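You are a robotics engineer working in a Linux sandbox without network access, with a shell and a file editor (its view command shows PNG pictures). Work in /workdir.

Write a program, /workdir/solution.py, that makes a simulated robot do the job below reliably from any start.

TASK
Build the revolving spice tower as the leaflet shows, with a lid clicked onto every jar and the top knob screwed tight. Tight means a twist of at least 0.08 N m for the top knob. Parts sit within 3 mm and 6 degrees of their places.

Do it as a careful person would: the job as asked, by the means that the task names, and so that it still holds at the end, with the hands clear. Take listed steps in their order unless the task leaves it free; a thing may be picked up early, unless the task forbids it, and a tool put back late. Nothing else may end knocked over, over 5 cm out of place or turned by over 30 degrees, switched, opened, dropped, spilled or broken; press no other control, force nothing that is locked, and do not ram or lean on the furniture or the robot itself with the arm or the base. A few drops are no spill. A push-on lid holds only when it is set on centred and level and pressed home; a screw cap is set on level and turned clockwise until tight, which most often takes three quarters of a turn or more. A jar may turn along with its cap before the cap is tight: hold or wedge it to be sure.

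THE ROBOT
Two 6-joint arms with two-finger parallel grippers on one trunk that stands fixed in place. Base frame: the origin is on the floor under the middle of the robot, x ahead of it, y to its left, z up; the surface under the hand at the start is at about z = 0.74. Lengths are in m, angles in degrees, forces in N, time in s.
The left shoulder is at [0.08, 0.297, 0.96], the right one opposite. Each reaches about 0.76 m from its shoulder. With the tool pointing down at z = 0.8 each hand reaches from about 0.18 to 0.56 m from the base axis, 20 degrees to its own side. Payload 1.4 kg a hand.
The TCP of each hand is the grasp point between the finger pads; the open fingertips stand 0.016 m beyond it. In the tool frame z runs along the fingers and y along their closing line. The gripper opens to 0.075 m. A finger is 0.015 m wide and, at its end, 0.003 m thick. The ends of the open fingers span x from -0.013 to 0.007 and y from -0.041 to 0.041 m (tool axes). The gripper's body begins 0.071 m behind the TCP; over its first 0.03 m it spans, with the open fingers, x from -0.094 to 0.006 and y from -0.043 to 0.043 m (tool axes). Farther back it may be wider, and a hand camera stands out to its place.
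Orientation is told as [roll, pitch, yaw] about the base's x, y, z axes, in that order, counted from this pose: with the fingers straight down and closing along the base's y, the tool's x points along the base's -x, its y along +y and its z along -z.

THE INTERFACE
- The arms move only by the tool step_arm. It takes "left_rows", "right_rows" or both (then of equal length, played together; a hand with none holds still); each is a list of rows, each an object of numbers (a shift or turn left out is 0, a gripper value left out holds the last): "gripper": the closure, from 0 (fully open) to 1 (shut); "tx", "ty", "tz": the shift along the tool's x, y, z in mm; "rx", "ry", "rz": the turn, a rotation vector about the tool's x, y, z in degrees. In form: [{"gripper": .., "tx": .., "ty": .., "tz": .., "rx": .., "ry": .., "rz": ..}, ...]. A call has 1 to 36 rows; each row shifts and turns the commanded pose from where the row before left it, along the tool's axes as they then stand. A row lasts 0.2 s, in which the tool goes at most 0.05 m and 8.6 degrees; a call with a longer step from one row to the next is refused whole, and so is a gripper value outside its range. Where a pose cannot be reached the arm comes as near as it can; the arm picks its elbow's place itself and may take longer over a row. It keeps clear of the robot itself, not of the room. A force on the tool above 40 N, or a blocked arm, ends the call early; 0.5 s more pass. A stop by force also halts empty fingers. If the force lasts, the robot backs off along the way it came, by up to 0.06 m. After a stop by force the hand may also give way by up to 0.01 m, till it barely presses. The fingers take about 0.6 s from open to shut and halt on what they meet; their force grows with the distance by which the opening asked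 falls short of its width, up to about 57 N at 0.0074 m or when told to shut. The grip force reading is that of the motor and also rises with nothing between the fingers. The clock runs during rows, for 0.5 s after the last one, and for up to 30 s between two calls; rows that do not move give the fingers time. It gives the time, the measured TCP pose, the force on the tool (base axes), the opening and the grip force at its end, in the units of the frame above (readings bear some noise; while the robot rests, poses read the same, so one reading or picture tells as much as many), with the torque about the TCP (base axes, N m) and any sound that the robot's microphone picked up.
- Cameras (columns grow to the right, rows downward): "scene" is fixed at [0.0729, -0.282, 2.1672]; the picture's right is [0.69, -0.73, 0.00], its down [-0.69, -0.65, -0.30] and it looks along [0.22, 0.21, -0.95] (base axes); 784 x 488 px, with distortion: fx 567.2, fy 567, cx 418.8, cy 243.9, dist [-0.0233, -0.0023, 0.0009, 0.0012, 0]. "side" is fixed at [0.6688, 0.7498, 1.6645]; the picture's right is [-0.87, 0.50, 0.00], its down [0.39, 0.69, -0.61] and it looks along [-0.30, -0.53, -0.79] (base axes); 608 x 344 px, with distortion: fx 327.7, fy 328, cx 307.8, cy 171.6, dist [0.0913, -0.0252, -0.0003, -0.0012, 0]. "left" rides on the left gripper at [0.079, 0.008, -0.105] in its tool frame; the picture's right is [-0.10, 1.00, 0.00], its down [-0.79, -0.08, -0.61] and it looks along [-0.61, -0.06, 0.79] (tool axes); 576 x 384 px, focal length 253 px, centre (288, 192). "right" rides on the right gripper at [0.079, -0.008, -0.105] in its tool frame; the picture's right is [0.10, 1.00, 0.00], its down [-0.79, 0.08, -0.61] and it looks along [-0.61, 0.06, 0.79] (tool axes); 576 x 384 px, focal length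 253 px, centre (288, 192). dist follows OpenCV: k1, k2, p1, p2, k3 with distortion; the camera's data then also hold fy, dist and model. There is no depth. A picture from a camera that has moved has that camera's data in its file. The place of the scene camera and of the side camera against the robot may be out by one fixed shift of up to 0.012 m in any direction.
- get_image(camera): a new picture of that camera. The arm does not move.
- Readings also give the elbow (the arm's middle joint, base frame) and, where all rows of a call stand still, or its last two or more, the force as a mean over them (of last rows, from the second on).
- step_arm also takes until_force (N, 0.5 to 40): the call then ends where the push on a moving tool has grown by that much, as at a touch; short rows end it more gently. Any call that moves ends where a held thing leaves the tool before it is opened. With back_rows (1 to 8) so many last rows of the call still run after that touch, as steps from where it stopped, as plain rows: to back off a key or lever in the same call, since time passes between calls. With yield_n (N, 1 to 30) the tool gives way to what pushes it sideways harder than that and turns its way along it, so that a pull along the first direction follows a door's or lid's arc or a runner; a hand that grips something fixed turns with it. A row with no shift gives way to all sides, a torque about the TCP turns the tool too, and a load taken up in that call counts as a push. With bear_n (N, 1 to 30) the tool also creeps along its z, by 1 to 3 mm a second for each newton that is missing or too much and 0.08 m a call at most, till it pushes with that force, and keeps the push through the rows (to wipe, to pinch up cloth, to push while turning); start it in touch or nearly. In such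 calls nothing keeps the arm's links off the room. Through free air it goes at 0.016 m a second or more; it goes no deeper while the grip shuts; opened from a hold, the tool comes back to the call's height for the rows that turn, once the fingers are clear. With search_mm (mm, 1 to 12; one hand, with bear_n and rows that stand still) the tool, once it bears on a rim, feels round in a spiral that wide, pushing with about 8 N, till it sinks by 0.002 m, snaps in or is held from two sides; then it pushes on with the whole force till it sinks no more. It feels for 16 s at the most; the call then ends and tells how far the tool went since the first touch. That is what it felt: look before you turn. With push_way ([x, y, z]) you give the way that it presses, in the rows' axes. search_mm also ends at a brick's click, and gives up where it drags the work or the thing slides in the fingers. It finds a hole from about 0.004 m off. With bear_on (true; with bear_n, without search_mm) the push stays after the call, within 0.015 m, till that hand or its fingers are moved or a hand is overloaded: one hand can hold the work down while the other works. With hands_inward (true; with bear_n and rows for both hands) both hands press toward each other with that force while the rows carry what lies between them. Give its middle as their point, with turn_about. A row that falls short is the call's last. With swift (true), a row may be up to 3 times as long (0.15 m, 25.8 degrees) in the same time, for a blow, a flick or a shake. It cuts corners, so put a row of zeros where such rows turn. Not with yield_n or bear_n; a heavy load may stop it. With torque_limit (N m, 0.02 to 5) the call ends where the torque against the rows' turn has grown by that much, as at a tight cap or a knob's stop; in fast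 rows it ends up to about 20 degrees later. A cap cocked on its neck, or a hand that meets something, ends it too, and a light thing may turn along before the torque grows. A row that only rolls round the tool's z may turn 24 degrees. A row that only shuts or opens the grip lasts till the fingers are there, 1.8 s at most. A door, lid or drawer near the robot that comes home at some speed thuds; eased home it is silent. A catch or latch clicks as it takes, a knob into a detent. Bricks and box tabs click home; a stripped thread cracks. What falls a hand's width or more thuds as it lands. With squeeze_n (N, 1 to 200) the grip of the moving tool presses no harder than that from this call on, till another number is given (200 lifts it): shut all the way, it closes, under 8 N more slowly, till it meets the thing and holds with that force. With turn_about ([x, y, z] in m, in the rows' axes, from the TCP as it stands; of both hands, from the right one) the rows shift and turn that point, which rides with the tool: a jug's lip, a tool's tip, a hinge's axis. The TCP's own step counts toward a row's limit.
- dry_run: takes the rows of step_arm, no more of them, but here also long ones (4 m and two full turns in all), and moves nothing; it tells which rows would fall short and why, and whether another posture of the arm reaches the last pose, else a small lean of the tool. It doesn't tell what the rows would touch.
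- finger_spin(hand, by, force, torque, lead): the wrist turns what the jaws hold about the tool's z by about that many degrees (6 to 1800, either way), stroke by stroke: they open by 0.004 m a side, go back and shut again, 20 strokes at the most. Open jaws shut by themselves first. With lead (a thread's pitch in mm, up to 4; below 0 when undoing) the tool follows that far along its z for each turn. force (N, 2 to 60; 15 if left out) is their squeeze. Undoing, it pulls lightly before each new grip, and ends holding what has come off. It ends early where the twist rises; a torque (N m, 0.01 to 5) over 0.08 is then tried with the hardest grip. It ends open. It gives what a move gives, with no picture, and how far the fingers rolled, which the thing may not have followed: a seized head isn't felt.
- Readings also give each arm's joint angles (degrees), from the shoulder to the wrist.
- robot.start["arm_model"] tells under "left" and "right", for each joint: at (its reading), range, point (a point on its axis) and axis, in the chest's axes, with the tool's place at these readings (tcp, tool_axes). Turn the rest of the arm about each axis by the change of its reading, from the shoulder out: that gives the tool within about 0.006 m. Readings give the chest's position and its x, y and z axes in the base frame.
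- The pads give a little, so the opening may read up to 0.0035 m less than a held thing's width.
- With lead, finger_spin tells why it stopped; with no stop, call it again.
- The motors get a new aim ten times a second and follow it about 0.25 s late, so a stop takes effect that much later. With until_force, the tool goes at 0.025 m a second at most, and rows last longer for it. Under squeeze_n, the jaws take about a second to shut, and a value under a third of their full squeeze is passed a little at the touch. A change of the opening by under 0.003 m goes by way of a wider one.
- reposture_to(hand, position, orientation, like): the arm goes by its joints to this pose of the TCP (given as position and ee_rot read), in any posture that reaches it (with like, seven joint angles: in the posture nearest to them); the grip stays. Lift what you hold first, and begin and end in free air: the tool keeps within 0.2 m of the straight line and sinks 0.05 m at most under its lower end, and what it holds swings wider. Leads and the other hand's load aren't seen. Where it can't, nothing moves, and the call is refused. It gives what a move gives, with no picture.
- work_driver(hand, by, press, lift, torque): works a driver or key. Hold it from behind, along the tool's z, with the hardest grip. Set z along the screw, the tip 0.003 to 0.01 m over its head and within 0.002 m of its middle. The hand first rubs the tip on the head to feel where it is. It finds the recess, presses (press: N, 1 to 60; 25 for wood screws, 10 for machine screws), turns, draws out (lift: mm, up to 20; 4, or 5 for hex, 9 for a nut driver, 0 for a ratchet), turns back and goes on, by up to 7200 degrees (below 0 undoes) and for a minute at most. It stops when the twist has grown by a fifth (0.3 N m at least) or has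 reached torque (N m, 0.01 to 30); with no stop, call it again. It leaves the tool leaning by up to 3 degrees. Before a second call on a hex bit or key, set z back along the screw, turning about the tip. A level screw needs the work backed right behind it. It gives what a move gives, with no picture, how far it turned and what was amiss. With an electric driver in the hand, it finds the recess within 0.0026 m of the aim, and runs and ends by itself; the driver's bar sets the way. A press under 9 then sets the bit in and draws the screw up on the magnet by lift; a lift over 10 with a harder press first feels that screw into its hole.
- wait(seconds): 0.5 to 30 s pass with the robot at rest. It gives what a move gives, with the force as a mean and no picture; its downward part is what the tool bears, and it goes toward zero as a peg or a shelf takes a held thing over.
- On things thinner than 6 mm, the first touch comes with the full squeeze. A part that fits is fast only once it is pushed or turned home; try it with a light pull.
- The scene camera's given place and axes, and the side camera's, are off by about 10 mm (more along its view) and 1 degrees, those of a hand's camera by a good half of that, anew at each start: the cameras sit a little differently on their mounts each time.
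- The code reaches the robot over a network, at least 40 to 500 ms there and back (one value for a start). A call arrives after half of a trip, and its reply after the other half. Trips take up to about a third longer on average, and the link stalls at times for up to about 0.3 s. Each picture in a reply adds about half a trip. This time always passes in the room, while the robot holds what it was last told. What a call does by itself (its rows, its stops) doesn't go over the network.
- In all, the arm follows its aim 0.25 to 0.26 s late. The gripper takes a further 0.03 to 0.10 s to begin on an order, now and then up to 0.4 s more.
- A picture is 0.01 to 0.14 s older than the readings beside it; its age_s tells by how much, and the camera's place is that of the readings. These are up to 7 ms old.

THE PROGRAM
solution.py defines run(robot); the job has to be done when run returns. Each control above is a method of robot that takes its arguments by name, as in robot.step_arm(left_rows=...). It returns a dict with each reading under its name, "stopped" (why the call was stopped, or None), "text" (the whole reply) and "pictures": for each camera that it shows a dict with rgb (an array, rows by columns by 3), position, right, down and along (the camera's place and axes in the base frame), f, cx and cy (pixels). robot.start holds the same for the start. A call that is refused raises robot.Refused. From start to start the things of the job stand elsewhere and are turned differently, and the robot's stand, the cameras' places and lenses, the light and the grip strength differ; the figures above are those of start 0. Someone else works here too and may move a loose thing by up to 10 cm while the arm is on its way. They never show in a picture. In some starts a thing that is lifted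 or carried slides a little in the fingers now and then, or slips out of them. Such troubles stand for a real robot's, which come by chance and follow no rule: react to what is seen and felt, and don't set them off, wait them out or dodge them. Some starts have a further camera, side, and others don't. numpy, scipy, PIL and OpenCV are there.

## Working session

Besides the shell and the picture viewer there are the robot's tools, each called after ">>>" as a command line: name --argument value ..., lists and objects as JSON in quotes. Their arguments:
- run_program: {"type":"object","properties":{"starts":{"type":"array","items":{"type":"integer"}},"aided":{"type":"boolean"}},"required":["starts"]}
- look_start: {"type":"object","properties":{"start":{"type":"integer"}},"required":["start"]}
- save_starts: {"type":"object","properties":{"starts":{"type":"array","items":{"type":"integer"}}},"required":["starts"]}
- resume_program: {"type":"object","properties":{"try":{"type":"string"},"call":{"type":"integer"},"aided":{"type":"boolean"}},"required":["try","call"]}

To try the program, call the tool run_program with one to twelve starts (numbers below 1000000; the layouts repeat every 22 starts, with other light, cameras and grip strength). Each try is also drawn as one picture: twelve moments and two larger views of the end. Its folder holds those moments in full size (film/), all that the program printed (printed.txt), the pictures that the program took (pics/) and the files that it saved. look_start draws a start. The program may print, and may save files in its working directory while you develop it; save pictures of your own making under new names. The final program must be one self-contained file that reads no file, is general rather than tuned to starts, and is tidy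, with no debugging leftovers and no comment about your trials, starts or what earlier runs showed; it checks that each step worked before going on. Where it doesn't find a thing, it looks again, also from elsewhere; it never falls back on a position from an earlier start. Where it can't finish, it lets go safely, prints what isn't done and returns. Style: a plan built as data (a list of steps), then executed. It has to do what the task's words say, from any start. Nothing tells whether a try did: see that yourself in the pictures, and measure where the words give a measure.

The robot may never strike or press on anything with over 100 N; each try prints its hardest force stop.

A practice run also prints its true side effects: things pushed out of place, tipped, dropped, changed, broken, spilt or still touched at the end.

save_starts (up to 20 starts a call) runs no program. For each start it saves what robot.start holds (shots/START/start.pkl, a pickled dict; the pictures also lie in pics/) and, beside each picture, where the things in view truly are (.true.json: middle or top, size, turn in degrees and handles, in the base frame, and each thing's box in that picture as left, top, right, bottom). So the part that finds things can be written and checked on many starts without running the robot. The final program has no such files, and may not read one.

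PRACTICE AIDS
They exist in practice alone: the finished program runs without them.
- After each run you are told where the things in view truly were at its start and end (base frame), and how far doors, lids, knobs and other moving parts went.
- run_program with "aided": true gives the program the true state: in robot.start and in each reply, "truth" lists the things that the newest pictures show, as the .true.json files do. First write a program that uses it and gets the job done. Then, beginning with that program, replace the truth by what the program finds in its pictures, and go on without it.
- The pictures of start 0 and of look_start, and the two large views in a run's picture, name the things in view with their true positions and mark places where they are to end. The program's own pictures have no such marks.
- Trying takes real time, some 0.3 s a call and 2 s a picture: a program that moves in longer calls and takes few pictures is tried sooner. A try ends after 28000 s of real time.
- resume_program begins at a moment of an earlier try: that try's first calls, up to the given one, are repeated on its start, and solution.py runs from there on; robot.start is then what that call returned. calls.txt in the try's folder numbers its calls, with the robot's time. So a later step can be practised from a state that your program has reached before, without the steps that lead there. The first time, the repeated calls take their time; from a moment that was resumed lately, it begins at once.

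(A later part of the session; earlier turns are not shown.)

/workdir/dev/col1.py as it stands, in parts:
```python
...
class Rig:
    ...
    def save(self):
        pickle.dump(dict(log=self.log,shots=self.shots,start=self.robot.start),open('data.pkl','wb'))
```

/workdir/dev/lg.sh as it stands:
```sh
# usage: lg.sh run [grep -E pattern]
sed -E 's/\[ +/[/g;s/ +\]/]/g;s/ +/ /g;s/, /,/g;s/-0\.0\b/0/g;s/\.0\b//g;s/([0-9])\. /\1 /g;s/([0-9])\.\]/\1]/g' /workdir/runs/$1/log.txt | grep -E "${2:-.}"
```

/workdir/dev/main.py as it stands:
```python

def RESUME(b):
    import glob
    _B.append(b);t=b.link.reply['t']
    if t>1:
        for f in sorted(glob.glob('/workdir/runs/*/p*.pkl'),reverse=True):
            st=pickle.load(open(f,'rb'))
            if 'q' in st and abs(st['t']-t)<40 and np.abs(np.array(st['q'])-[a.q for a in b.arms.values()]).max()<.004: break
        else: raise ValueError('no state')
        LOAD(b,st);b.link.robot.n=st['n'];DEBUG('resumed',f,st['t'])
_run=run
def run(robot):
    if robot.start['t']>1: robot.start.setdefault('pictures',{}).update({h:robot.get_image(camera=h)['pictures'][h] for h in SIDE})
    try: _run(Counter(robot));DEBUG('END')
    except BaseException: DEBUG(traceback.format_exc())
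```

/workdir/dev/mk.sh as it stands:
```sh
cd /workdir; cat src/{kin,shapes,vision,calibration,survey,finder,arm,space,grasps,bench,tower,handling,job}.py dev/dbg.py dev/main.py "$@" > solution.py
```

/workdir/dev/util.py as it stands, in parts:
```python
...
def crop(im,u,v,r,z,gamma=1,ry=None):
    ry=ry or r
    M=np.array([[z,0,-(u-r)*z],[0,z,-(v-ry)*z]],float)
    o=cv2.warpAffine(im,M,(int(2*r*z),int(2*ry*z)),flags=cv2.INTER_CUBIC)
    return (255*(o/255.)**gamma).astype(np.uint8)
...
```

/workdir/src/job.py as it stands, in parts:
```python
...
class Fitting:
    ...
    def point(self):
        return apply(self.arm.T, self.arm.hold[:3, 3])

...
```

View /tmp/m.png

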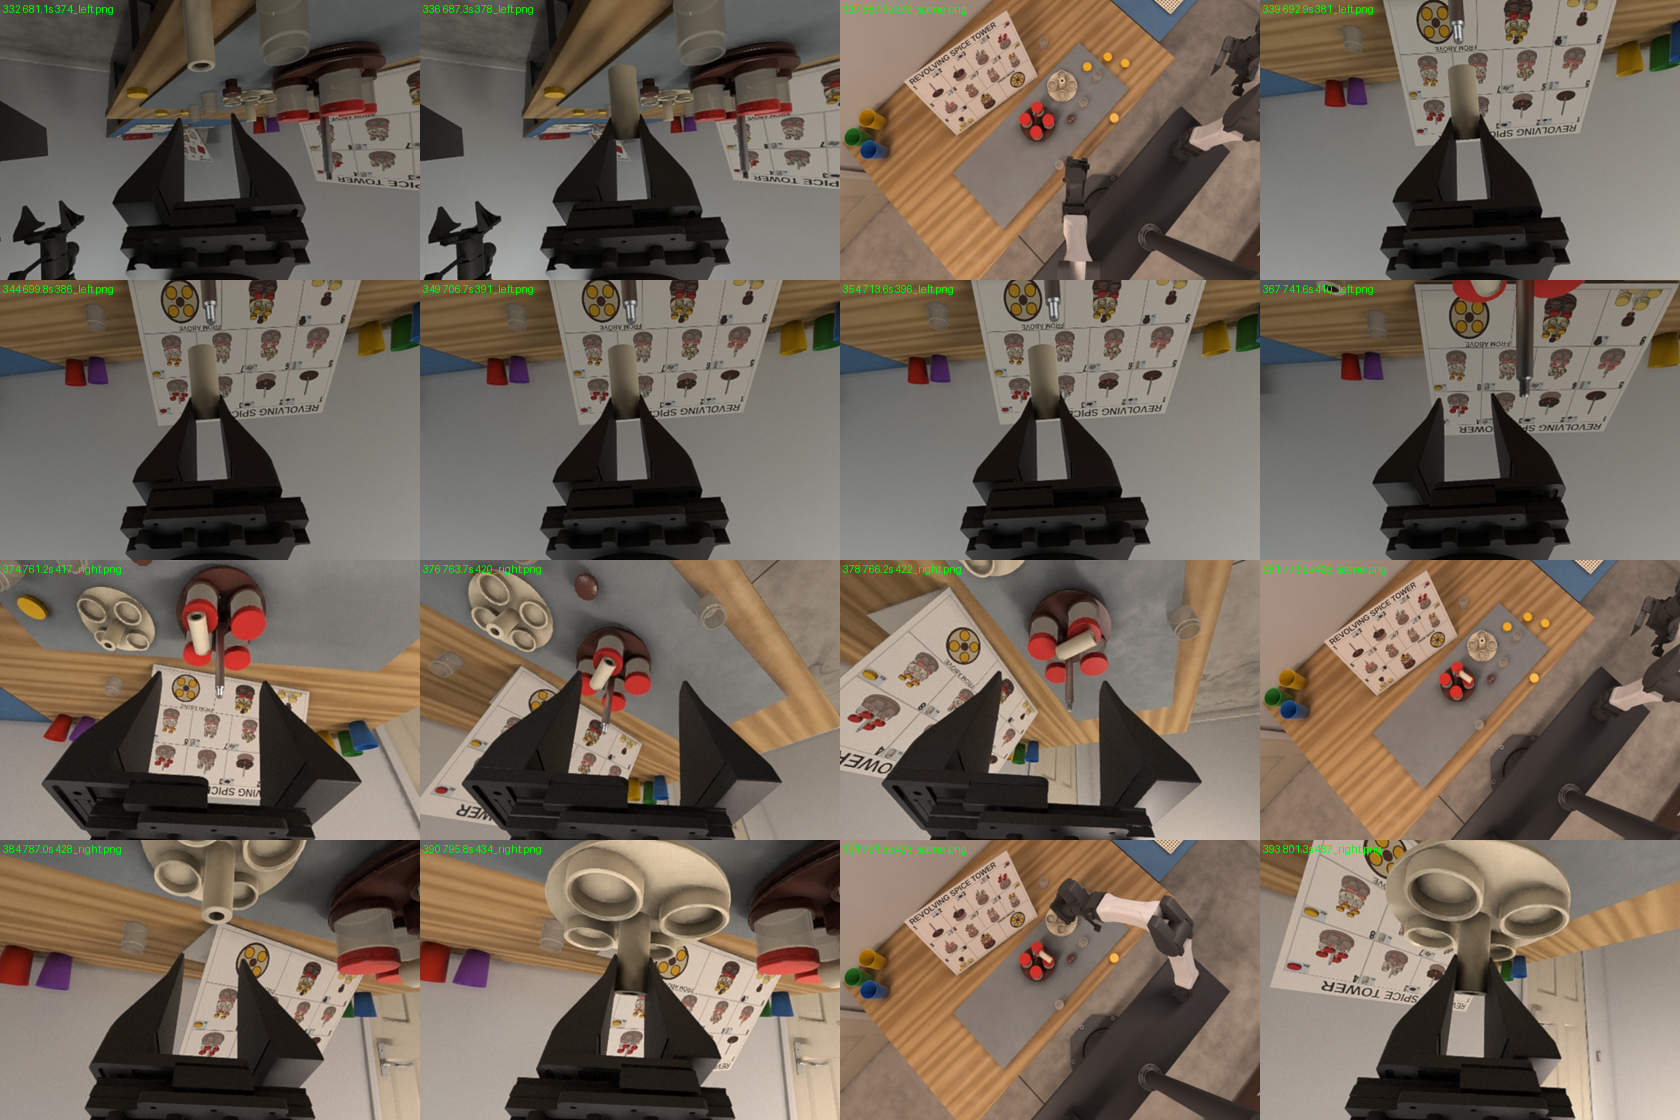

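```bash
cd /workdir; bash dev/mk.sh; for r in runs/02[79]_* runs/03[01]_*; do bash dev/lg.sh $(basename $r) | awk '/plan spacer/{p=1} /plan small jar/{p=0} p' | grep -E " (rod|stud|slid|placed|shown|TROUBLE) " | cut -d' ' -f2- | sed -E 's/stud (\[[^]]*\] )*(\[[^]]*\])$/stud \2/;s/placed spacer tube/P/;s/placed small carousel/PC/' | tr '\n' '|' | sed "s/^/${r: -3} /" | cut -c1-330; echo; done; python3 -c "
from PIL import Image
W=Image.new('RGB',(1600,500))
for i,n in enumerate((381,386,391,396)): W.paste(Image.open(f'runs/037_start247/pics/{n}_left.png').crop((230,0,330,125)).resize((400,500),Image.BICUBIC).point(lambda x:min(255,x*1.8)),(400*i,0))
W.save('/tmp/m.png')"
```

```text
172 rod 0.615 [-0.1 -2.5 0.7 -0]|stud [-1 0.4 -9.9]|slid 2 [0.1 0.7 0.8]|P 0.791 True|stud [0.6 -0.4 -20.6]|slid 1 [1.8 -0.7 0.9]|PC 0.77 True|

176 rod 0.132 [-0.1 -7.5 0.2 0]|TROUBLE the tower did not show where it was ['__init__','look','confirm']|rod 0.157 [0 0.1 -0.3 -0]|stud [-0.4 0.5 -9.5]|slid 3 [1.6 -0.5 -0.3]|P 0.601 True|rod 0 [-0.1 -0 0.2 0]|TROUBLE the tower did not show where it was ['__init__','look','confirm']|rod 0 [-0 0.1 -0.1 -0]|stud [-0.2 -0.3 -14.4]

180 rod 0.229 [-0.1 0.1 0.4 -0]|TROUBLE the tower did not show where it was ['__init__','look','confirm']|rod 0.315 [0 0.1 -0.3 0]|stud [-1.5 -0.4 -16.1]|slid 2 [0.1 -0.5 0.2]|P 0.733 True|rod 0 [-0.1 0 0.3 -0]|TROUBLE the tower did not show where it was ['__init__','look','confirm']|rod 0 [-0 -0 -0.8 -0]|stud [-0 0.8 -14.4]|sli

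182 rod 0.491 [-0.1 -0.1 -0.3 0]|stud [-1.6 0.5 -18]|slid 2 [-1 0.9 0.3]|P 0.733 True|rod 0.254 [-0 -0 -0 0]|TROUBLE the tower did not show where it was ['__init__','look','confirm']|rod 0.249 [-0 -0 -0.1 0]|stud [-0.5 0.5 -13.8]|slid 1 [-0.2 0.2 1]|PC 0.774 True|

189 rod 0.073 [-0.1 4.6 -0.1 0]|TROUBLE the tower did not show where it was ['__init__','look','confirm']|rod 0.24 [0.1 0 -1.3 -0]|stud [-1.5 0.5 -7]|slid 6 [4.5 1.1 6.6]|P 0.602 True|rod 0.641 [-0 0.1 0.7 0]|stud [0.6 -0.7 -14.1]|slid 1 [1 0.6 1]|PC 0.807 True|

190 placed red lid 0.917 True|rod 0.278 [-0.1 9.2 0 0]|TROUBLE the tower did not show where it was ['__init__','look','confirm']|rod 0.393 [-0.1 -0 0.1 -0]|stud [-1.6 0.8 -17]|slid 2 [0.1 1.3 -0.6]|P 0.744 True|rod 0 [0 0.1 -0.2 0]|TROUBLE the tower did not show where it was ['__init__','look','confirm']|rod 0 [-0 -0 -0.4 -0]|st

177 rod 0.29 [-0.1 1.4 -0.3 -0]|TROUBLE the tower did not show where it was ['__init__','look','confirm']|rod 0.258 [-0 0.2 0.4 -0]|stud [-1.7 -0.2 -17.1]|slid 2 [-1.6 -0.1 1]|P 0.798 True|rod 0 [0 0.1 -0 -0]|TROUBLE the tower did not show where it was ['__init__','look','confirm']|rod 0 [-0 -0 0.1 -0]|stud [-1.2 -0.6 -13.2]|sli

178 rod 0.328 [-0.1 1.4 -0.3 0]|TROUBLE the tower did not show where it was ['__init__','look','confirm']|rod 0.351 [-0.1 -0 0.3 -0]|stud [-1.4 -0.7 -21]|slid 2 [-1 0.4 0.5]|P 0.698 True|TROUBLE the small carousel has slid in the fingers ['__init__','look']|rod 0 [0 0 0 0]|TROUBLE the tower did not show where it was ['__init__',

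179 rod 0.517 [-0.1 -0.6 -1.5 -0]|stud [-2.6 -0.7 -11.8]|slid 2 [-1.5 -0.2 2]|P 0.714 True|rod 0.495 [-0.1 0.1 -0.8 -0]|stud [-0.3 -0.9 -12.8]|slid 1 [0.1 -1.3 2]|PC 0.773 True|

181 rod 0.486 [-0.1 -0.1 -1.3 0]|stud [-2.4 -0.7 -12.8]|slid 2 [-1 -0.2 1.1]|P 0.74 True|rod 0.786 [-0.1 0.2 -0.6 0]|stud [-0.3 -1.6 -10.5]|slid 1 [-0.1 -0.4 0.8]|PC 0.79 True|

183 rod 0.381 [-0.2 -0 -0.1 -0]|stud [-0.1 -1 -17.1]|slid 0 [17.1 1 102.9]|rod 0.219 [-0 -1.5 0 0]|P 0 True|TROUBLE the spacer tube has not stayed in its place ['finish','check']|TROUBLE a spacer tube is not to be seen ['fetch','lay_ready']|TROUBLE a spacer tube is not to be seen ['fetch','lay_ready']|TROUBLE a spacer tube is no

184 rod 0.339 [-0.1 -0.2 -0.1 0]|TROUBLE the tower did not show where it was ['__init__','look','confirm']|rod 0.473 [0.1 0.1 0.7 -0]|stud [-2.2 -0.4 -14.8]|slid 2 [0.8 -0.1 0.3]|P 0.819 True|rod 0 [0 -0.1 -0 0]|TROUBLE the tower did not show where it was ['__init__','look','confirm']|rod 0 [0 -0 -0.2 0]|stud [0.1 0.1 -17.2]|sli

185 rod 0.231 [-0.1 -1.3 -0.9 -0]|TROUBLE the tower did not show where it was ['__init__','look','confirm']|rod 0.201 [-0.1 0 0.2 -0]|stud [-1.3 -0.2 -4.2]|TROUBLE the spacer tube has slid in the fingers ['thread','attempts','look']|rod 0.336 [-0.1 0 0.2 -0]|stud [-1.3 -0.4 -15.3]|slid 2 [-0.9 1 0.9]|P 0.752 True|rod 0 [-0.1 -0 

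186 rod 0.206 [-0.1 0.1 0.2 -0]|TROUBLE the tower did not show where it was ['__init__','look','confirm']|rod 0.226 [-0.1 -1.5 -0 -0]|stud [-1.7 -0.1 -14.7]|slid 2 [-1.3 -0.8 -0.1]|P 0.719 True|rod 0.528 [-0 0.2 0.2 0]|stud [-0.7 -0.2 -18.4]|slid 1 [-0.7 0.8 0.8]|PC 0.809 True|

187 rod 0.274 [-0.1 -0 0.2 -0]|TROUBLE the tower did not show where it was ['__init__','look','confirm']|TROUBLE the spacer tube cannot be built in as it is held ['__init__']|rod 0.116 [0 0.1 0.4 -0]|stud [-1 -0.1 -11.5]|slid 4 [5.5 0.2 10.8]|P 0.731 True|rod 0.338 [-0.1 -1.3 -0.5 -0]|TROUBLE the tower did not show where it was 

188 rod 0.632 [-0.1 -0.7 1.7 -0]|stud [0.7 0.3 -13.7]|slid 2 [0.8 1.8 -0.5]|P 0.778 True|stud [1.6 0.5 -16.5]|slid 1 [2.5 -0.6 -0.3]|PC 0.772 True|

191 rod 0.449 [-0.1 -1.9 0.3 0]|stud [-1 -0 -14.5]|slid 2 [0.4 0.7 0.2]|P 0.748 True|TROUBLE the small carousel has slid in the fingers ['__init__','look']|rod 0 [0.1 -0 0.6 -0]|TROUBLE the tower did not show where it was ['__init__','look','confirm']|rod 0 [-0 -0 -0.2 -0]|stud [0.3 -1.2 -13]|slid 1 [1.1 -0.8 -0.3]|PC 0.712 True

205 rod 0.19 [-0.2 -0.1 -0.1 -0]|TROUBLE the tower did not show where it was ['__init__','look','confirm']|rod 0.084 [-0 7.6 -0 0]|stud [-0.8 0.7 -16.7]|slid 3 [2.3 0.1 2]|P 0.666 True|rod 0 [-0 -0 -0.5 -0]|TROUBLE the tower did not show where it was ['__init__','look','confirm']|rod 0 [0 0 -0.1 0]|stud [-0.2 0.1 -15.6]|slid 1 [

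173 rod 0.607 [0.1 -1 1.1 0]|stud [-0.7 0.3 -12.4]|slid 2 [0.5 -0.1 0.1]|P 0.783 True|rod 0 [0.1 -0 0.6 -0]|stud [-0.4 -0.2 -16.4]|slid 1 [0.5 1 1.1]|PC 0.765 True|

174 rod 0.365 [-0 -1.5 0.2 0]|stud [0.4 1 -10]|slid 4 [3.3 -2 1.3]|P 0.719 True|rod 0 [-0 0 0 -0]|stud [2.2 0.2 -13]|slid 1 [3 0.2 0.5]|PC 0.776 True|

175 rod 0.347 [0.1 -0.5 0.2 0]|stud [-1.7 1 -4.2]|rod 0.335 [0.1 -0.2 0.2 0]|stud [-2 0 -15.2]|slid 2 [-2 -0.2 0.3]|P 0.762 True|rod 0 [0.1 -0 0.6 0]|stud [-0.3 0.8 -13]|slid 1 [-0.1 0.5 1]|PC 0.776 True|

192 rod 0.19 [0.1 3 -1.3 -0]|stud [-2.2 0.1 -16.8]|slid 2 [0.3 0.2 1.6]|P 0.604 True|rod 0.42 [0.1 -0 -1.2 -0]|stud [0.8 -0.6 -12.9]|slid 1 [2 0.6 0]|PC 0.729 True|

193 rod 0.526 [-0 -0.1 0.3 -0]|stud [-1.5 0 -12.3]|slid 2 [-0.7 0.1 0]|P 0.747 True|rod 0.739 [-0.1 0.7 -0.6 -0]|stud [-0.3 0.9 -12.5]|slid 1 [0.2 -0.8 1.8]|PC 0.753 True|

209 rod 0.169 [-0 -0 0.8 0]|stud [0.4 0 -13]|slid 5 [2.9 -2.1 4]|P 0.684 True|rod 0.284 [-0.1 1.5 0.4 0]|stud [0.8 -0.8 -13.3]|slid 1 [1.3 0.4 0.8]|PC 0.756 True|
```

View /tmp/m.png

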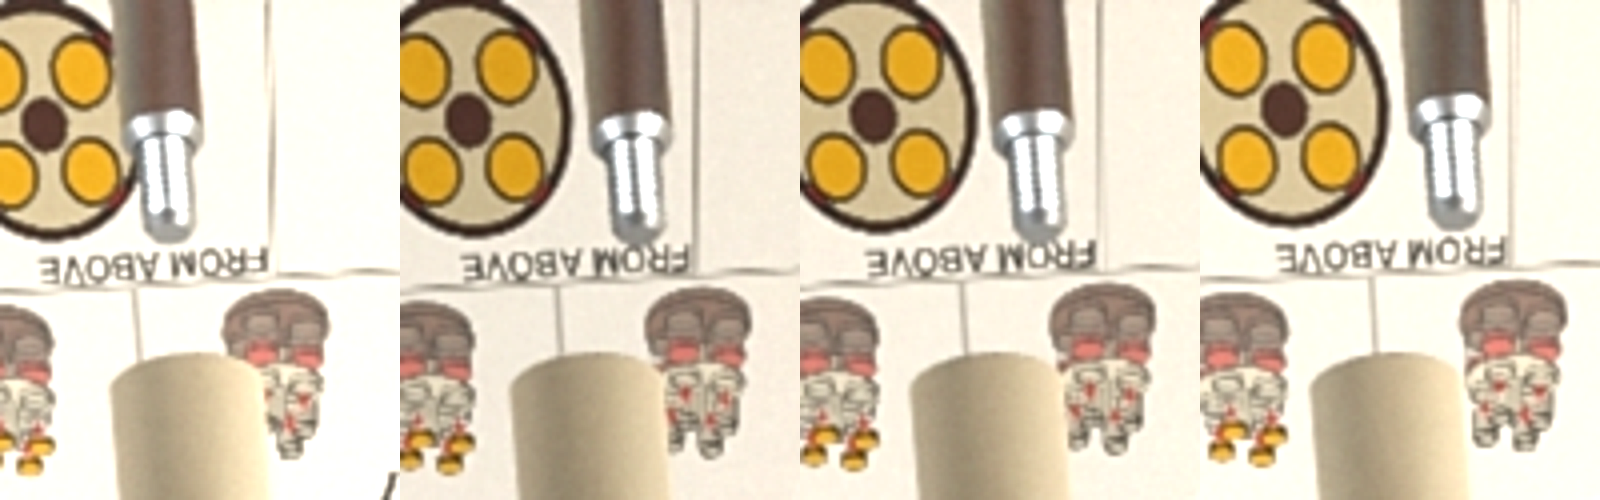

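```bash
cd /workdir; ls; ls src dev old; wc -l src/*.py old/solution_tidy035.py; diff -rq src old/src035
```

```text
dev
old
pics
runs
shots
solution.py
src
start0
dev:
at.py
ba0.py
ba1.py
ba_1.pkl
ba_3.pkl
ba_6.pkl
ba_9.pkl
body.py
col1.py
dbg.py
dumps.py
ed.py
ends.py
exp1.py
exp10.py
exp11.py
exp2.py
exp3.py
exp4.py
exp5.py
exp6.py
exp7.py
exp8.py
exp9.py
f1.py
f2.py
f3.py
f4.py
f5.py
f6.py
f7.py
f8.py
fake.py
far1.py
far2.py
far3.py
far4.py
far5.py
ga.py
gripfit.py
h1.py
h2.py
h3.py
h4.py
h5.py
h6.py
h7.py
h8.py
h9.py
hk.py
id1.py
j1.py
j10.py
j11.py
j12.py
j13.py
j14.py
j2.py
j3.py
j4.py
j5.py
j6.py
j7.py
j8.py
j9.py
k1.py
km.py
km2.py
leaf.png
lg.sh
lib.py
m0.png
m1.png
main.py
mk.sh
mounts.pkl
pl.py
poses.pkl
s1.py
s2.py
s3.py
s3.sh
se.py
sm.sh
sn.py
st.py
summ.py
summ2.py
sv.py
sv2.py
sv3.py
sv4.py
sv5.py
sv6.py
t1.py
t2.py
t3.py
t4.py
t5.py
tidy.py
tk.py
top.py
tr.sh
util.py
v.png
v1.png
v2.png

old:
solution_tidy032.py
solution_tidy035.py
src025
src026
src030
src032
src035
src3

src:
arm.py
bench.py
calibration.py
finder.py
grasps.py
handling.py
job.py
kin.py
shapes.py
space.py
survey.py
tower.py
vision.py
   260 src/arm.py
   215 src/bench.py
   106 src/calibration.py
   285 src/finder.py
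   186 src/grasps.py
   229 src/handling.py
   349 src/job.py
   180 src/kin.py
    96 src/shapes.py
   142 src/space.py
   254 src/survey.py
   186 src/tower.py
   192 src/vision.py
  2625 old/solution_tidy035.py
  5305 total
```

```bash
cd /workdir; cp old/solution_tidy035.py solution.py; cat src/tower.py; cat src/job.py
```

```text
# ---------------------------------------------------------------- the tower

POCKET_FLOOR, POCKET_DEPTH, LID_DEPTH = 0.004, 0.011, 0.0075
ROD_SHOULDER, ROD_TOP = 0.168, 0.178
ROD_SEATS = {LARGE_CAROUSEL: 0.018, SPACER: 0.048, SMALL_CAROUSEL: 0.103, KNOB: ROD_SHOULDER}
JARS = {LARGE_LID: LARGE_JAR, SMALL_LID: SMALL_JAR}


class Tower:
    """What is built so far, taken as one body that turns with its top carousel."""

    def __init__(self, bench):
        self.bench, self.lost, self.confirmed = bench, False, False

    def built(self, *shapes):
        return [part for part in self.bench.parts if part.seat is not None and (not shapes or part.shape in shapes)]

    @property
    def foot(self):
        return self.built(FOOT)[0]

    @property
    def tier(self):
        return max(self.built(FOOT, LARGE_CAROUSEL, SMALL_CAROUSEL), key=lambda part: part.seat[2, 3])

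    @property
    def riders(self):
        """The jars and lids of the top carousel."""
        floor = self.tier.seat[2, 3]
        return [part for part in self.built(*JARS, *JARS.values()) if part.seat[2, 3] > floor]

    def found(self):
        """Takes the foot, where it stands, for the tower's first part."""
        if self.bench.missing():
            self.bench.search()
        if not self.bench.loose(FOOT):
            raise Trouble("the foot is not to be seen")
        self.bench.loose(FOOT)[0].seat = np.eye(4)

    def stand(self, T):
        for part in self.built():
            part.T = T @ part.seat

    def add(self, part, seat):
        """Books a part as built in; a carousel keeps the turn that it has."""
        spin = upright(inverse(self.foot.T) @ part.T)[:3, :3] if len(part.shape.pockets) else seat[:3, :3]
        part.seat = pose(spin, seat[:3, 3])
        self.stand(self.foot.T)
        self.confirmed = False

    def free_seats(self, shape):
        """The poses on the foot where such a part is still wanted; off the rod, x points to the rod."""
        if shape in ROD_SEATS:
            return [pose(None, UP * ROD_SEATS[shape])]
        if shape in JARS:
            seats = [shifted(jar.seat, UP * (jar.shape.height - LID_DEPTH)) for jar in self.built(JARS[shape])]
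        else:
            seats = [self.tier.seat @ pose(rot_z(math.atan2(-y, -x)), (x, y, POCKET_FLOOR))
                     for x, y in self.tier.shape.pockets[:, :2]]
        taken = [part.seat for part in self.built(shape)]
        return [seat for seat in seats if all(np.abs(seat - other)[:3, 3].max() > 0.01 for other in taken)]

    def angle(self, place, arm):
        """The angle about the rod from where an arm's shoulder is to a place."""
        x, y, _ = place - self.foot.place
        return wrapped(math.atan2(-y, -x) - bearing(arm.hand, self.foot.place))

    def nearest_seat(self, shape, arm):
        """The free seat that faces an arm most, and the turn of the carousel that it still needs, if any."""
        turn, seat = min(((-self.angle(apply(self.foot.T, seat[:3, 3]), arm), seat) for seat in self.free_seats(shape)),
                         key=lambda option: abs(option[0]))
        return seat, turn if self.riders and shape not in ROD_SEATS and abs(turn) > math.radians(20) else 0.0

    def likeness(self, view, parts, shifts=np.zeros((1, 3))):
        weights = [math.sqrt(len(open_edges(view, part, self.bench.parts)[0])) + 1e-6 for part in parts]
        return np.average([match(part, [view], self.bench.parts, shifts) for part in parts], 0, weights)

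    def see(self, view, span=0.009, swing=12, enough=FAINT):
        """Corrects the tower's place and turn by a view, if that shows it well enough, and tells whether it does.

        It is sought within span metres and swing degrees; the bare rod tells only how far aside it stands.
        """
        DUMP(self.bench, "tower", view)
        foot, before, others = self.foot, self.foot.T, self.bench.parts
        borne = [part for part in (self.tier, *self.riders) if part is not foot]
        broad = sum((np.hypot(*(apply(part.seat, open_edges(view, part, others)[0])[:, :2].T)) > 0.02).sum()
                    for part in (foot, *borne)) > 60
        turning = broad and bool(borne)
        axes = rot_z(math.atan2(*(foot.place - view.eye)[1::-1]))
        shifts = np.unique(level_shifts(span, max(0.0015, span / 40)) * (broad, 1, 1), axis=0) @ axes.T
        level = pose(upright(foot.T)[:3, :3], (*self.tier.place[:2], self.bench.site.ground(foot.place)))
        guesses = []
        for turn in np.radians(np.arange(-swing, swing + 1, 4) if turning else [0]):
            self.stand(level @ pose(rot_z(turn)))
            scores = self.likeness(view, [foot, *borne], shifts) - 0.03 * np.linalg.norm(shifts, axis=1) / span
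            guesses.append((scores.max() - 0.05 * abs(turn), shifted(foot.T, shifts[scores.argmax()])))
        self.stand(max(guesses, key=lambda guess: guess[0])[1])
        play = 0.003 if broad else FIRM
        slack = (play, 0.003, 0.001, play, play, 0.1 if turning else FIRM)
        fit_pose(foot, [view], others, slack, (5, 4, 3, 2.5), pose(axes, self.tier.place), borne)
        self.stand(foot.T)
        score = self.likeness(view, [foot, *borne])[0]
        DEBUG("tower" if broad else "rod", score, (difference(foot.T, before).reshape(2, 3) @ axes * [[1e3], [57.3]]).ravel().round(1)[[0, 1, 2, 5]])
        if score < .45: SNAP(view, [foot, *borne], "tower")
        if score < enough:
            self.stand(before)
        return score >= enough

    def confirm(self, view):
        """Takes the tower for lost unless this view shows it, or it has lately been seen from overhead."""
        self.lost = not self.see(view) and not self.confirmed
        if self.lost:
            raise Trouble("the tower did not show where it was")

    def locate(self):
        """Finds the tower again from overhead, with the arms out of the way, and gives that view."""
        self.bench.park()
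        view = self.bench.look_down()
        self.see(view, 0.12, 0)
        self.see(view, swing=44)
        self.lost, self.confirmed = False, True
        return view

    def review(self):
        """Gives up each jar of the top carousel whose lid, seen from overhead, is no longer above its pocket."""
        view, self.confirmed = self.locate(), False
        for lid in (part for part in self.riders if part.shape in JARS):
            DEBUG("review", match(lid, [view], self.bench.parts, level_shifts(0.004, MM)).max())
            if match(lid, [view], self.bench.parts, level_shifts(0.004, MM)).max() < FAINT:
                self.bench.forget(min(self.built(JARS[lid.shape]), key=lambda jar: np.linalg.norm(jar.top - lid.place)))

    def check(self, part, view, felt):
        """Gives a part up unless it shows in its seat, or was felt there and turns up nowhere else.

        Where the view leaves a doubt, the tower and the bench about it are looked at from other sides.
        """
        bench = self.bench
        shifts = grid([-1, 0, 1], [-1, 0, 1], range(-2, 10 if part.shape is KNOB else 5)) * MM
        score = match(part, [view], bench.parts, shifts).max()
        DEBUG("placed", part.shape.name, score, felt)
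        SNAP(view, [part], "placed " + part.shape.name)
        if score > (FAINT if felt else PLAIN):
            return
        bench.traces.append(part.place)
        views = [other for other in bench.search(part.shape) if other.camera in SIDE]
        shown = any(match(part, [other], bench.parts, shifts).max() > PLAIN for other in views)
        DEBUG("shown", shown)
        if bench.lack(part.shape) < 0 or not (felt or shown):
            bench.forget(part)
            raise Trouble(f"the {part.shape.name} has not stayed in its place")

    def sweep(self, arm, turn, extra):
        """The stop for shut fingertips that lead the top carousel round by its plate, between two pockets."""
        tier, back = self.tier, pose(None, (-0.025, 0, 0.04))
        tips = [Grasp(shifted(tip.T, (0.011 - tier.shape.radius, 0, POCKET_FLOOR)))
                for tip in touches() if abs(tip.T[2, 1]) < 0.01 and tip.T[0, 2] > 0.45]
        turns = [pose(rot_z(angle)) for angle in np.linspace(0, turn, 3 + int(abs(turn) / 0.1))]
        way = [(0, T) for T in (back, *turns, turns[-1] @ back)]
        between = np.abs(np.cos(2 * SPIN_ANGLES)) < 0.01
        return Stop(arm, self.bench.space(tier, *self.riders), tier.T, tips, way, np.where(between, extra, np.inf))

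    def revolve(self, turn):
        """Turns the top carousel by this angle, or by as much of it as one sweep can."""
        bench = self.bench
        swings = {float(np.clip(turn, -limit, limit)) for limit in np.radians([110, 60, 35])}
        reach = easiest([self.sweep(arm, swing, 0.6 * (arm is not bench.out) - 2 * abs(swing))
                         for arm in bench.arms.values() for swing in swings])
        if reach is None:
            raise Trouble("no arm can turn the carousel")
        arm, (above, *poses, clear) = reach.arm, reach.poses
        DEBUG("revolve", arm.hand, math.degrees(turn), math.degrees(difference(poses[-1], poses[0])[5]), LEAN(above))
        bench.go(arm, arm.joints(above))
        arm.fingers(FULL_GAP)
        before = self.foot.T
        self.confirm(bench.look(arm))
        arm.fingers(0)
        poses = [shifted(T, self.foot.place - before[:3, 3]) for T in poses]
        arm.glide(poses[0], 0.005)
        arm.follow([arm.joints(T) for T in (poses[0], *poses)], down=2)
        DEBUG("swept", (difference(arm.T, poses[-1])[:3] @ level_axes(arm.T) * 1e3).round(1))
        arm.bear()
        self.stand(poses[-1] @ inverse(poses[0]) @ self.foot.T)
        arm.glide(clear)
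        arm.fingers(FULL_GAP)
        self.see(bench.look(arm), swing=32)

# ---------------------------------------------------------------- fitting parts together

HOOK_TILT, HOOK_AHEAD = math.radians(12), 0.006
FIRST_TURN = math.radians(25)
TIGHT, MOMENT_DOUBT = 0.08, 0.12


class Fitting:
    """A held part above its seat. Places are told from the seat: ahead of the hand, to its left, and up."""

    def __init__(self, tower, arm, way):
        self.tower, self.bench, self.arm, self.part = tower, tower.bench, arm, arm.held
        self.seat, stop = berth(tower, arm, self.part, way, present_grasp(arm), False)
        self.reach, self.clear = stop.reach(), way[-1][0][2]
        if self.reach is None:
            put_aside(self.bench, arm)
            raise Trouble(f"the {self.part.shape.name} cannot be built in as it is held")
        self.frame = inverse(tower.foot.T) @ self.reach.place
        if self.part.shape in (SPACER, SMALL_CAROUSEL) and not tower.confirmed:
            # Above the rod, the hand's camera will show little of the tower.
            DEBUG("overhead")
            tower.confirmed = tower.see(self.bench.look_down(), enough=0.55)
        self.bench.go(arm, arm.joints(self.reach.above))
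        self.bench.link.sounds.clear()
        self.look()

    def look(self):
        view = self.bench.see_held(self.arm)
        slide = difference(present_grasp(self.arm)[0].T, self.reach.grasp.T)
        if np.linalg.norm(slide * (1, 1, 1, 0.06, 0.06, 0.06)) > 0.006:
            raise Trouble(f"the {self.part.shape.name} has slid in the fingers")
        self.tower.confirm(view)
        SNAP(view, [self.tower.foot, *self.tower.riders, self.part], "above " + self.part.shape.name)

    def tool(self, ahead=0.0, up=0.0, tilt=0.0, spin=0.0):
        change = pose(rot_z(spin) @ rot_y(-tilt), (ahead, 0, up))
        return self.tower.foot.T @ self.frame @ change @ present_grasp(self.arm)[0].T

    @property
    def axes(self):
        return (self.tower.foot.T @ self.frame)[:3, :3]

    @property
    def point(self):
        return apply(self.arm.T, self.arm.hold[:3, 3])

    @property
    def place(self):
        return apply(inverse(self.tower.foot.T @ self.frame), self.point)

    def withdraw(self):
        self.arm.bear()
        self.arm.feel(self.arm.T, shifted(self.arm.T, UP * max(self.clear - self.place[2], 0)), 0.005)

    def attempts(self, *offsets):
        """How far ahead to aim at each attempt; between two of them the part is lifted and looked at."""
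        for count, offset in enumerate(offsets):
            if count:
                self.withdraw()
                self.look()
            yield offset * MM
        raise Trouble(f"the {self.part.shape.name} does not go into its place")

    def hook(self, offset, depth, tilt):
        """Dips the tilted part's low edge behind the rim, draws it back till it catches and so centres, and
        rights it. Tells how far it has then sunk below the rim.
        """
        arm, ahead = self.arm, HOOK_AHEAD + offset
        arm.glide(self.tool(ahead, depth + 0.022, tilt))
        slope = arm.rates(self.point)[2] @ arm.swinging(self.point, self.axes[:, 0])
        arm.descend(self.tool(ahead, depth + 0.001 + slope * HOOK_AHEAD, tilt), (0.004, 0.0025), arm.hold[:3, 3])
        log = [round(slope, 2), ((self.place - UP * depth) * 1e3).round(1)]
        for _ in range(2):
            arm.bear(arm.swinging(self.point, self.axes @ ((offset - 0.008, 0, 0) - self.place)), 5)
            log.append(((self.place - UP * depth) * 1e3).round(1))
            if self.place[0] < offset + 0.001:
                break
        if abs(self.place[0] - offset + 0.001) > 0.0052:
            DEBUG("hook", *log, "no catch")
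            return 0
        righted = self.tool(self.place[0] / 2, depth - 0.006)
        arm.follow(arm.line(arm.T, righted, 0.002), arm.swinging(self.point, -0.005 * self.axes[:, 0]))
        DEBUG("hook", *log, "->", ((self.place - UP * depth) * 1e3).round(1))
        return (depth - self.place[2]) * (np.linalg.norm(self.place[:2]) < 0.007)

    def finish(self, felt):
        """Lets go, and looks that the part has stayed in its place."""
        arm, part = self.arm, self.part
        part.fast = part.shape in JARS and self.bench.link.clicked
        try:
            let_go(self.reach)
        finally:
            self.tower.add(part, self.seat)
        view = self.bench.look(arm)
        if self.reach.above[2, 3] > arm.T[2, 3] + 0.02:
            arm.glide(self.reach.above, 0.012)
        self.tower.see(view)
        self.tower.check(part, view, felt or part.fast)


def insert(fitting):
    """Stands a jar in its pocket."""
    arm = fitting.arm
    for offset in fitting.attempts(0, 0, -2, 2, 0):
        if fitting.hook(offset, POCKET_DEPTH, HOOK_TILT) > 0.0005:
            arm.feel(arm.T, shifted(arm.T, -UP * min(fitting.place[2] + 0.001, 0.009)), 0.0012, 0.0007)
            DEBUG("down", (fitting.place * 1e3).round(1))
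            if fitting.place[2] < 0.0055:
                return


def set_on(fitting):
    """Sets a lid on its jar and presses it down."""
    for offset in fitting.attempts(-0.5, -2.5, 1.5, -4.5):
        if fitting.hook(offset, LID_DEPTH, -HOOK_TILT) > 0.0025 or fitting.bench.link.clicked:
            fitting.arm.press(fitting.point, (5, 10))
            return


def press_home(tower, lid):
    """Presses with the fingertips on the middle of a lid that has not clicked yet."""
    bench = tower.bench
    reach = touch(bench, lid, [Stop(arm, bench.space(lid), pose(None, lid.top), touches(), straight_up(lid.shape),
                                    0.6 * (arm is not bench.out)) for arm in bench.arms.values()])
    reach.arm.press(lid.top, (4, 10, 15, 20))
    lid.fast = bench.link.clicked
    reach.arm.glide(reach.above)
    if not lid.fast:
        reach.arm.fingers(FULL_GAP)
        tower.check(lid, bench.look(reach.arm), False)
        raise Trouble(f"the {lid.shape.name} has not clicked")


def thread(fitting):
    """Slips a part over the rod and slides it down to its seat."""
    arm, seat = fitting.arm, fitting.seat[2, 3]
    top, step = ROD_TOP - seat, ROD_SHOULDER - seat
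    for offset in fitting.attempts(-1.5, -2, 0, -4, 2.5, -6.5):
        arm.descend(fitting.tool(offset, top + 0.004), (0.002, 0.003), arm.hold[:3, 3])
        arm.feel(fitting.tool(offset, top + 0.004), fitting.tool(offset, step + 0.002), 0.003)
        log = [((fitting.place - UP * step) * 1e3).round(1)]
        for sway in (0.001, 0.0013, 0.0016, 0.002):
            ahead, left, up = fitting.place
            if not step - 0.009 < up < top - 0.002 or math.hypot(ahead - offset, left) > 0.0045:
                break
            arm.feel(fitting.tool(offset, up), fitting.tool(offset, up - 0.01), 0.0008, sway)
            log.append(((fitting.place - UP * step) * 1e3).round(1))
        DEBUG("stud", *log)
        ahead, left, up = fitting.place
        if up < step - 0.006 and math.hypot(ahead - offset, left) < 0.0045:
            break
    arm.fingers(0, 5)
    with contextlib.suppress(Trouble):
        for _ in range(10):
            arm.feel(fitting.tool(ahead / 2, up), fitting.tool(ahead / 2, max(up - 0.04, -0.002)), 0.004, 0.0008)
            before, up = up, fitting.place[2]
            if not 0.003 < up < before - 0.001:
                break
    DEBUG("slid", _, (fitting.place * 1e3).round(1))


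def start_thread(fitting):
    """Sets the knob on the stud and gives it a first turn, till a light pull tells that the thread has caught."""
    arm, top = fitting.arm, ROD_TOP - ROD_SHOULDER
    for offset in fitting.attempts(2, 4, 0, 6, -2):
        arm.descend(fitting.tool(offset, top + 0.003), (0.0015, 0.003), arm.hold[:3, 3])
        for sink, sway in ((0.005, 0.001), (0.004, 0.0015), (0.004, 0.002)):
            up = fitting.place[2]
            arm.feel(fitting.tool(offset, up), fitting.tool(offset, up - sink), 0.0004, sway)
        arm.bear()
        ahead, _, up = fitting.place
        arm.follow(arm.line(fitting.tool(ahead, up), fitting.tool(ahead, up, spin=-FIRST_TURN), 0.005), down=2)
        for force in (0, 2, 3):
            arm.bear(arm.pushing(fitting.point, UP * force), 3)
        DEBUG("knob", offset * 1e3, round(up * 1e3, 1), (fitting.place * 1e3).round(1))
        if fitting.place[2] < min(top + 0.002, up + 0.004):
            return


def knob_stroke(tower, knob):
    """The reach for as long a clockwise stroke on the knob as an arm can make."""
    place, options = shifted(knob.T, UP * 0.002), [grasp for grasp in grasps(KNOB) if grasp.cost < 1]
    bench, stops = tower.bench, []
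    space = bench.space(knob, tower.foot)
    for arm, half in itertools.product(bench.arms.values(), np.radians([30, 45, 60])):
        turns = [pose(rot_z(angle)) for angle in np.linspace(half, -half, 5)]
        way = [(0, T) for T in turns] + [(UP * 0.04, turns[-1])]
        stops.append(Stop(arm, space, place, options, way, 0.6 * (arm is not bench.out) - 4 * half))
    if (reach := easiest(stops)) is None:
        raise Trouble("no arm can turn the top knob")
    return reach


def tighten(tower, knob):
    """Turns the knob down stroke by stroke, with a grip so light that it slips before the foot turns along.

    Each stroke begins with a short twist in a firm grip, which tells whether the knob is tight by now.
    """
    bench, reach = tower.bench, knob_stroke(tower, knob)
    arm, expected = reach.arm, knob.place
    bench.go(arm, arm.joints(reach.above))
    arm.fingers(reach.gap)
    tower.confirm(bench.look(arm))
    first, *_, last, above = (shifted(T, knob.place - expected) for T in reach.poses)
    sweep = difference(first, last)[5]
    path = [arm.joints(turned(first, knob.place, -UP * angle)) for angle in np.linspace(0, sweep, round(sweep / 0.09))]

    def twist():
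        """The least that the knob can have resisted a short twist with; where in doubt, a firmer grip tries again."""
        arm.follow(path[:2], down=3)
        if 0 < arm.moment[2] - MOMENT_DOUBT < 1.8 * TIGHT:
            DEBUG("twist?", arm.moment[2])
            arm.fingers(0, 27)
            arm.follow([(path[1] + path[2]) / 2], down=3)
        DEBUG("twist", arm.moment[2])
        return arm.moment[2] - MOMENT_DOUBT

    arm.glide(last)
    for _ in range(round(8 * math.tau / sweep)):
        arm.follow(path[::-1])
        arm.fingers(0, 18)
        gripped = abs(arm.gap - reach.grasp.width) < 0.003
        knob.fast = gripped and twist() > TIGHT
        if gripped and not knob.fast:
            arm.fingers(0, 4)
            arm.follow(path[2:], down=1.5)
        arm.bear()
        arm.fingers(reach.gap)
        if knob.fast or not gripped:
            break
    arm.glide(shifted(arm.T, (above - last)[:3, 3]))
    TRUTH(bench, "foot")
    if not knob.fast:
        tower.check(knob, bench.look(arm), gripped)
        raise Trouble("the top knob is not tight")


def over_rod(shape):
    return [(0, np.eye(4)), (UP * (ROD_TOP + 0.022 - ROD_SEATS[shape]), np.eye(4))]


def over_rim(depth, tilt):
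    tilted = rot_y(-tilt)
    return [(0, np.eye(4)), (UP * depth, pose(tilted, (HOOK_AHEAD, 0, 0))), (UP * (depth + 0.035), pose(tilted))]


# ---------------------------------------------------------------- the job

# A step builds in every part of one shape: fit brings a held part along its way to its seat, fasten makes it
# fast, first is done before a part is fetched, and last once all of them are in.
Step = collections.namedtuple("Step", "text shape way fit fasten first last", defaults=[None, None, None])

PLAN = [
    Step("slide the large carousel onto the rod", LARGE_CAROUSEL, over_rod(LARGE_CAROUSEL), thread),
    Step("stand the large jars in it", LARGE_JAR, over_rim(POCKET_DEPTH, HOOK_TILT), insert),
    Step("click the red lids on", LARGE_LID, over_rim(LID_DEPTH, -HOOK_TILT), set_on, press_home, last=Tower.review),
    Step("slide the spacer tube onto the rod", SPACER, over_rod(SPACER), thread, first=gather_lids),
    Step("slide the small carousel onto the rod", SMALL_CAROUSEL, over_rod(SMALL_CAROUSEL), thread),
    Step("stand the small jars in it", SMALL_JAR, over_rim(POCKET_DEPTH, HOOK_TILT), insert),
    Step("click the yellow lids on", SMALL_LID, over_rim(LID_DEPTH, -HOOK_TILT), set_on, press_home),
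    Step("screw the top knob tight", KNOB, [(0, pose(rot_z(-FIRST_TURN))), *over_rod(KNOB)], start_thread, tighten,
         last=Tower.review),
]
PATIENCE = 8


def done(tower, step):
    return sum(part.fast or not step.fasten for part in tower.built(step.shape)) == step.shape.count


def advance(tower, step):
    """Builds in one more part of a step, or makes one fast."""
    bench = tower.bench
    if not bench.parts:
        return bench.survey()
    if not tower.built(FOOT):
        return tower.found()
    if tower.lost:
        return tower.locate()
    SAVE(bench, "p%02d" % len(tower.built()) + "_" * os.path.exists("p%02d.pkl" % len(tower.built())))
    for part in tower.built(step.shape):
        if step.fasten and not part.fast:
            return step.fasten(tower, part)
    if step.first and not bench.holder:
        step.first(bench)
    fitting = Fitting(tower, bench.holder or fetch(tower, step.shape, step.way), step.way)
    try:
        step.fit(fitting)
    except Trouble:
        if fitting.arm.holds and not bench.link.clicked:
            fitting.withdraw()
            raise
        DEBUG("TROUBLE in fit", traceback.format_exc().splitlines()[-1])
        return fitting.finish(False)
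    return fitting.finish(True)


def recover(bench, afresh):
    """Gives up a part that has left the fingers and, to begin afresh, puts down one that has not."""
    arm = bench.holder
    if arm and arm.empty:
        arm.held.T = arm.T @ arm.hold
        lose(bench, arm)
    elif arm and afresh:
        put_aside(bench, arm)


def execute(tower, step):
    """Works at a step till it is done, or till too many attempts have failed."""
    failures, in_a_row = 0, 0
    while True:
        try:
            if done(tower, step):
                return step.last and step.last(tower)
            recover(tower.bench, tower.lost or in_a_row % 3 == 2)
            advance(tower, step)
            in_a_row = 0
        except (Trouble, ValueError) as trouble:
            DEBUG("TROUBLE", trouble, [f.name for f in traceback.extract_tb(trouble.__traceback__)][2:])
            failures, in_a_row = failures + 1, in_a_row + 1
            if in_a_row > PATIENCE or failures > 2 * PATIENCE:
                raise


def stand_down(bench):
    """Puts down whatever is held and takes the hands clear of the work."""
    for _ in range(3):
        with contextlib.suppress(Trouble, ValueError):
            recover(bench, True)
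            bench.park()
            return


def run(robot):
    bench = Bench(robot)
    tower = Tower(bench)
    RESUME(bench)
    try:
        for count, step in enumerate(PLAN):
            execute(tower, step)
            if not all(done(tower, earlier) for earlier in PLAN[:count]):
                raise Trouble("an earlier step has come undone")
    except Exception as error:
        DEBUG(traceback.format_exc())
        print(f"Stopped: {error}.")
    stand_down(bench)
    left = [step.text for step in PLAN if not done(tower, step)]
    print("Not done: " + "; ".join(left) + "." if left else "The spice tower is built.")
```

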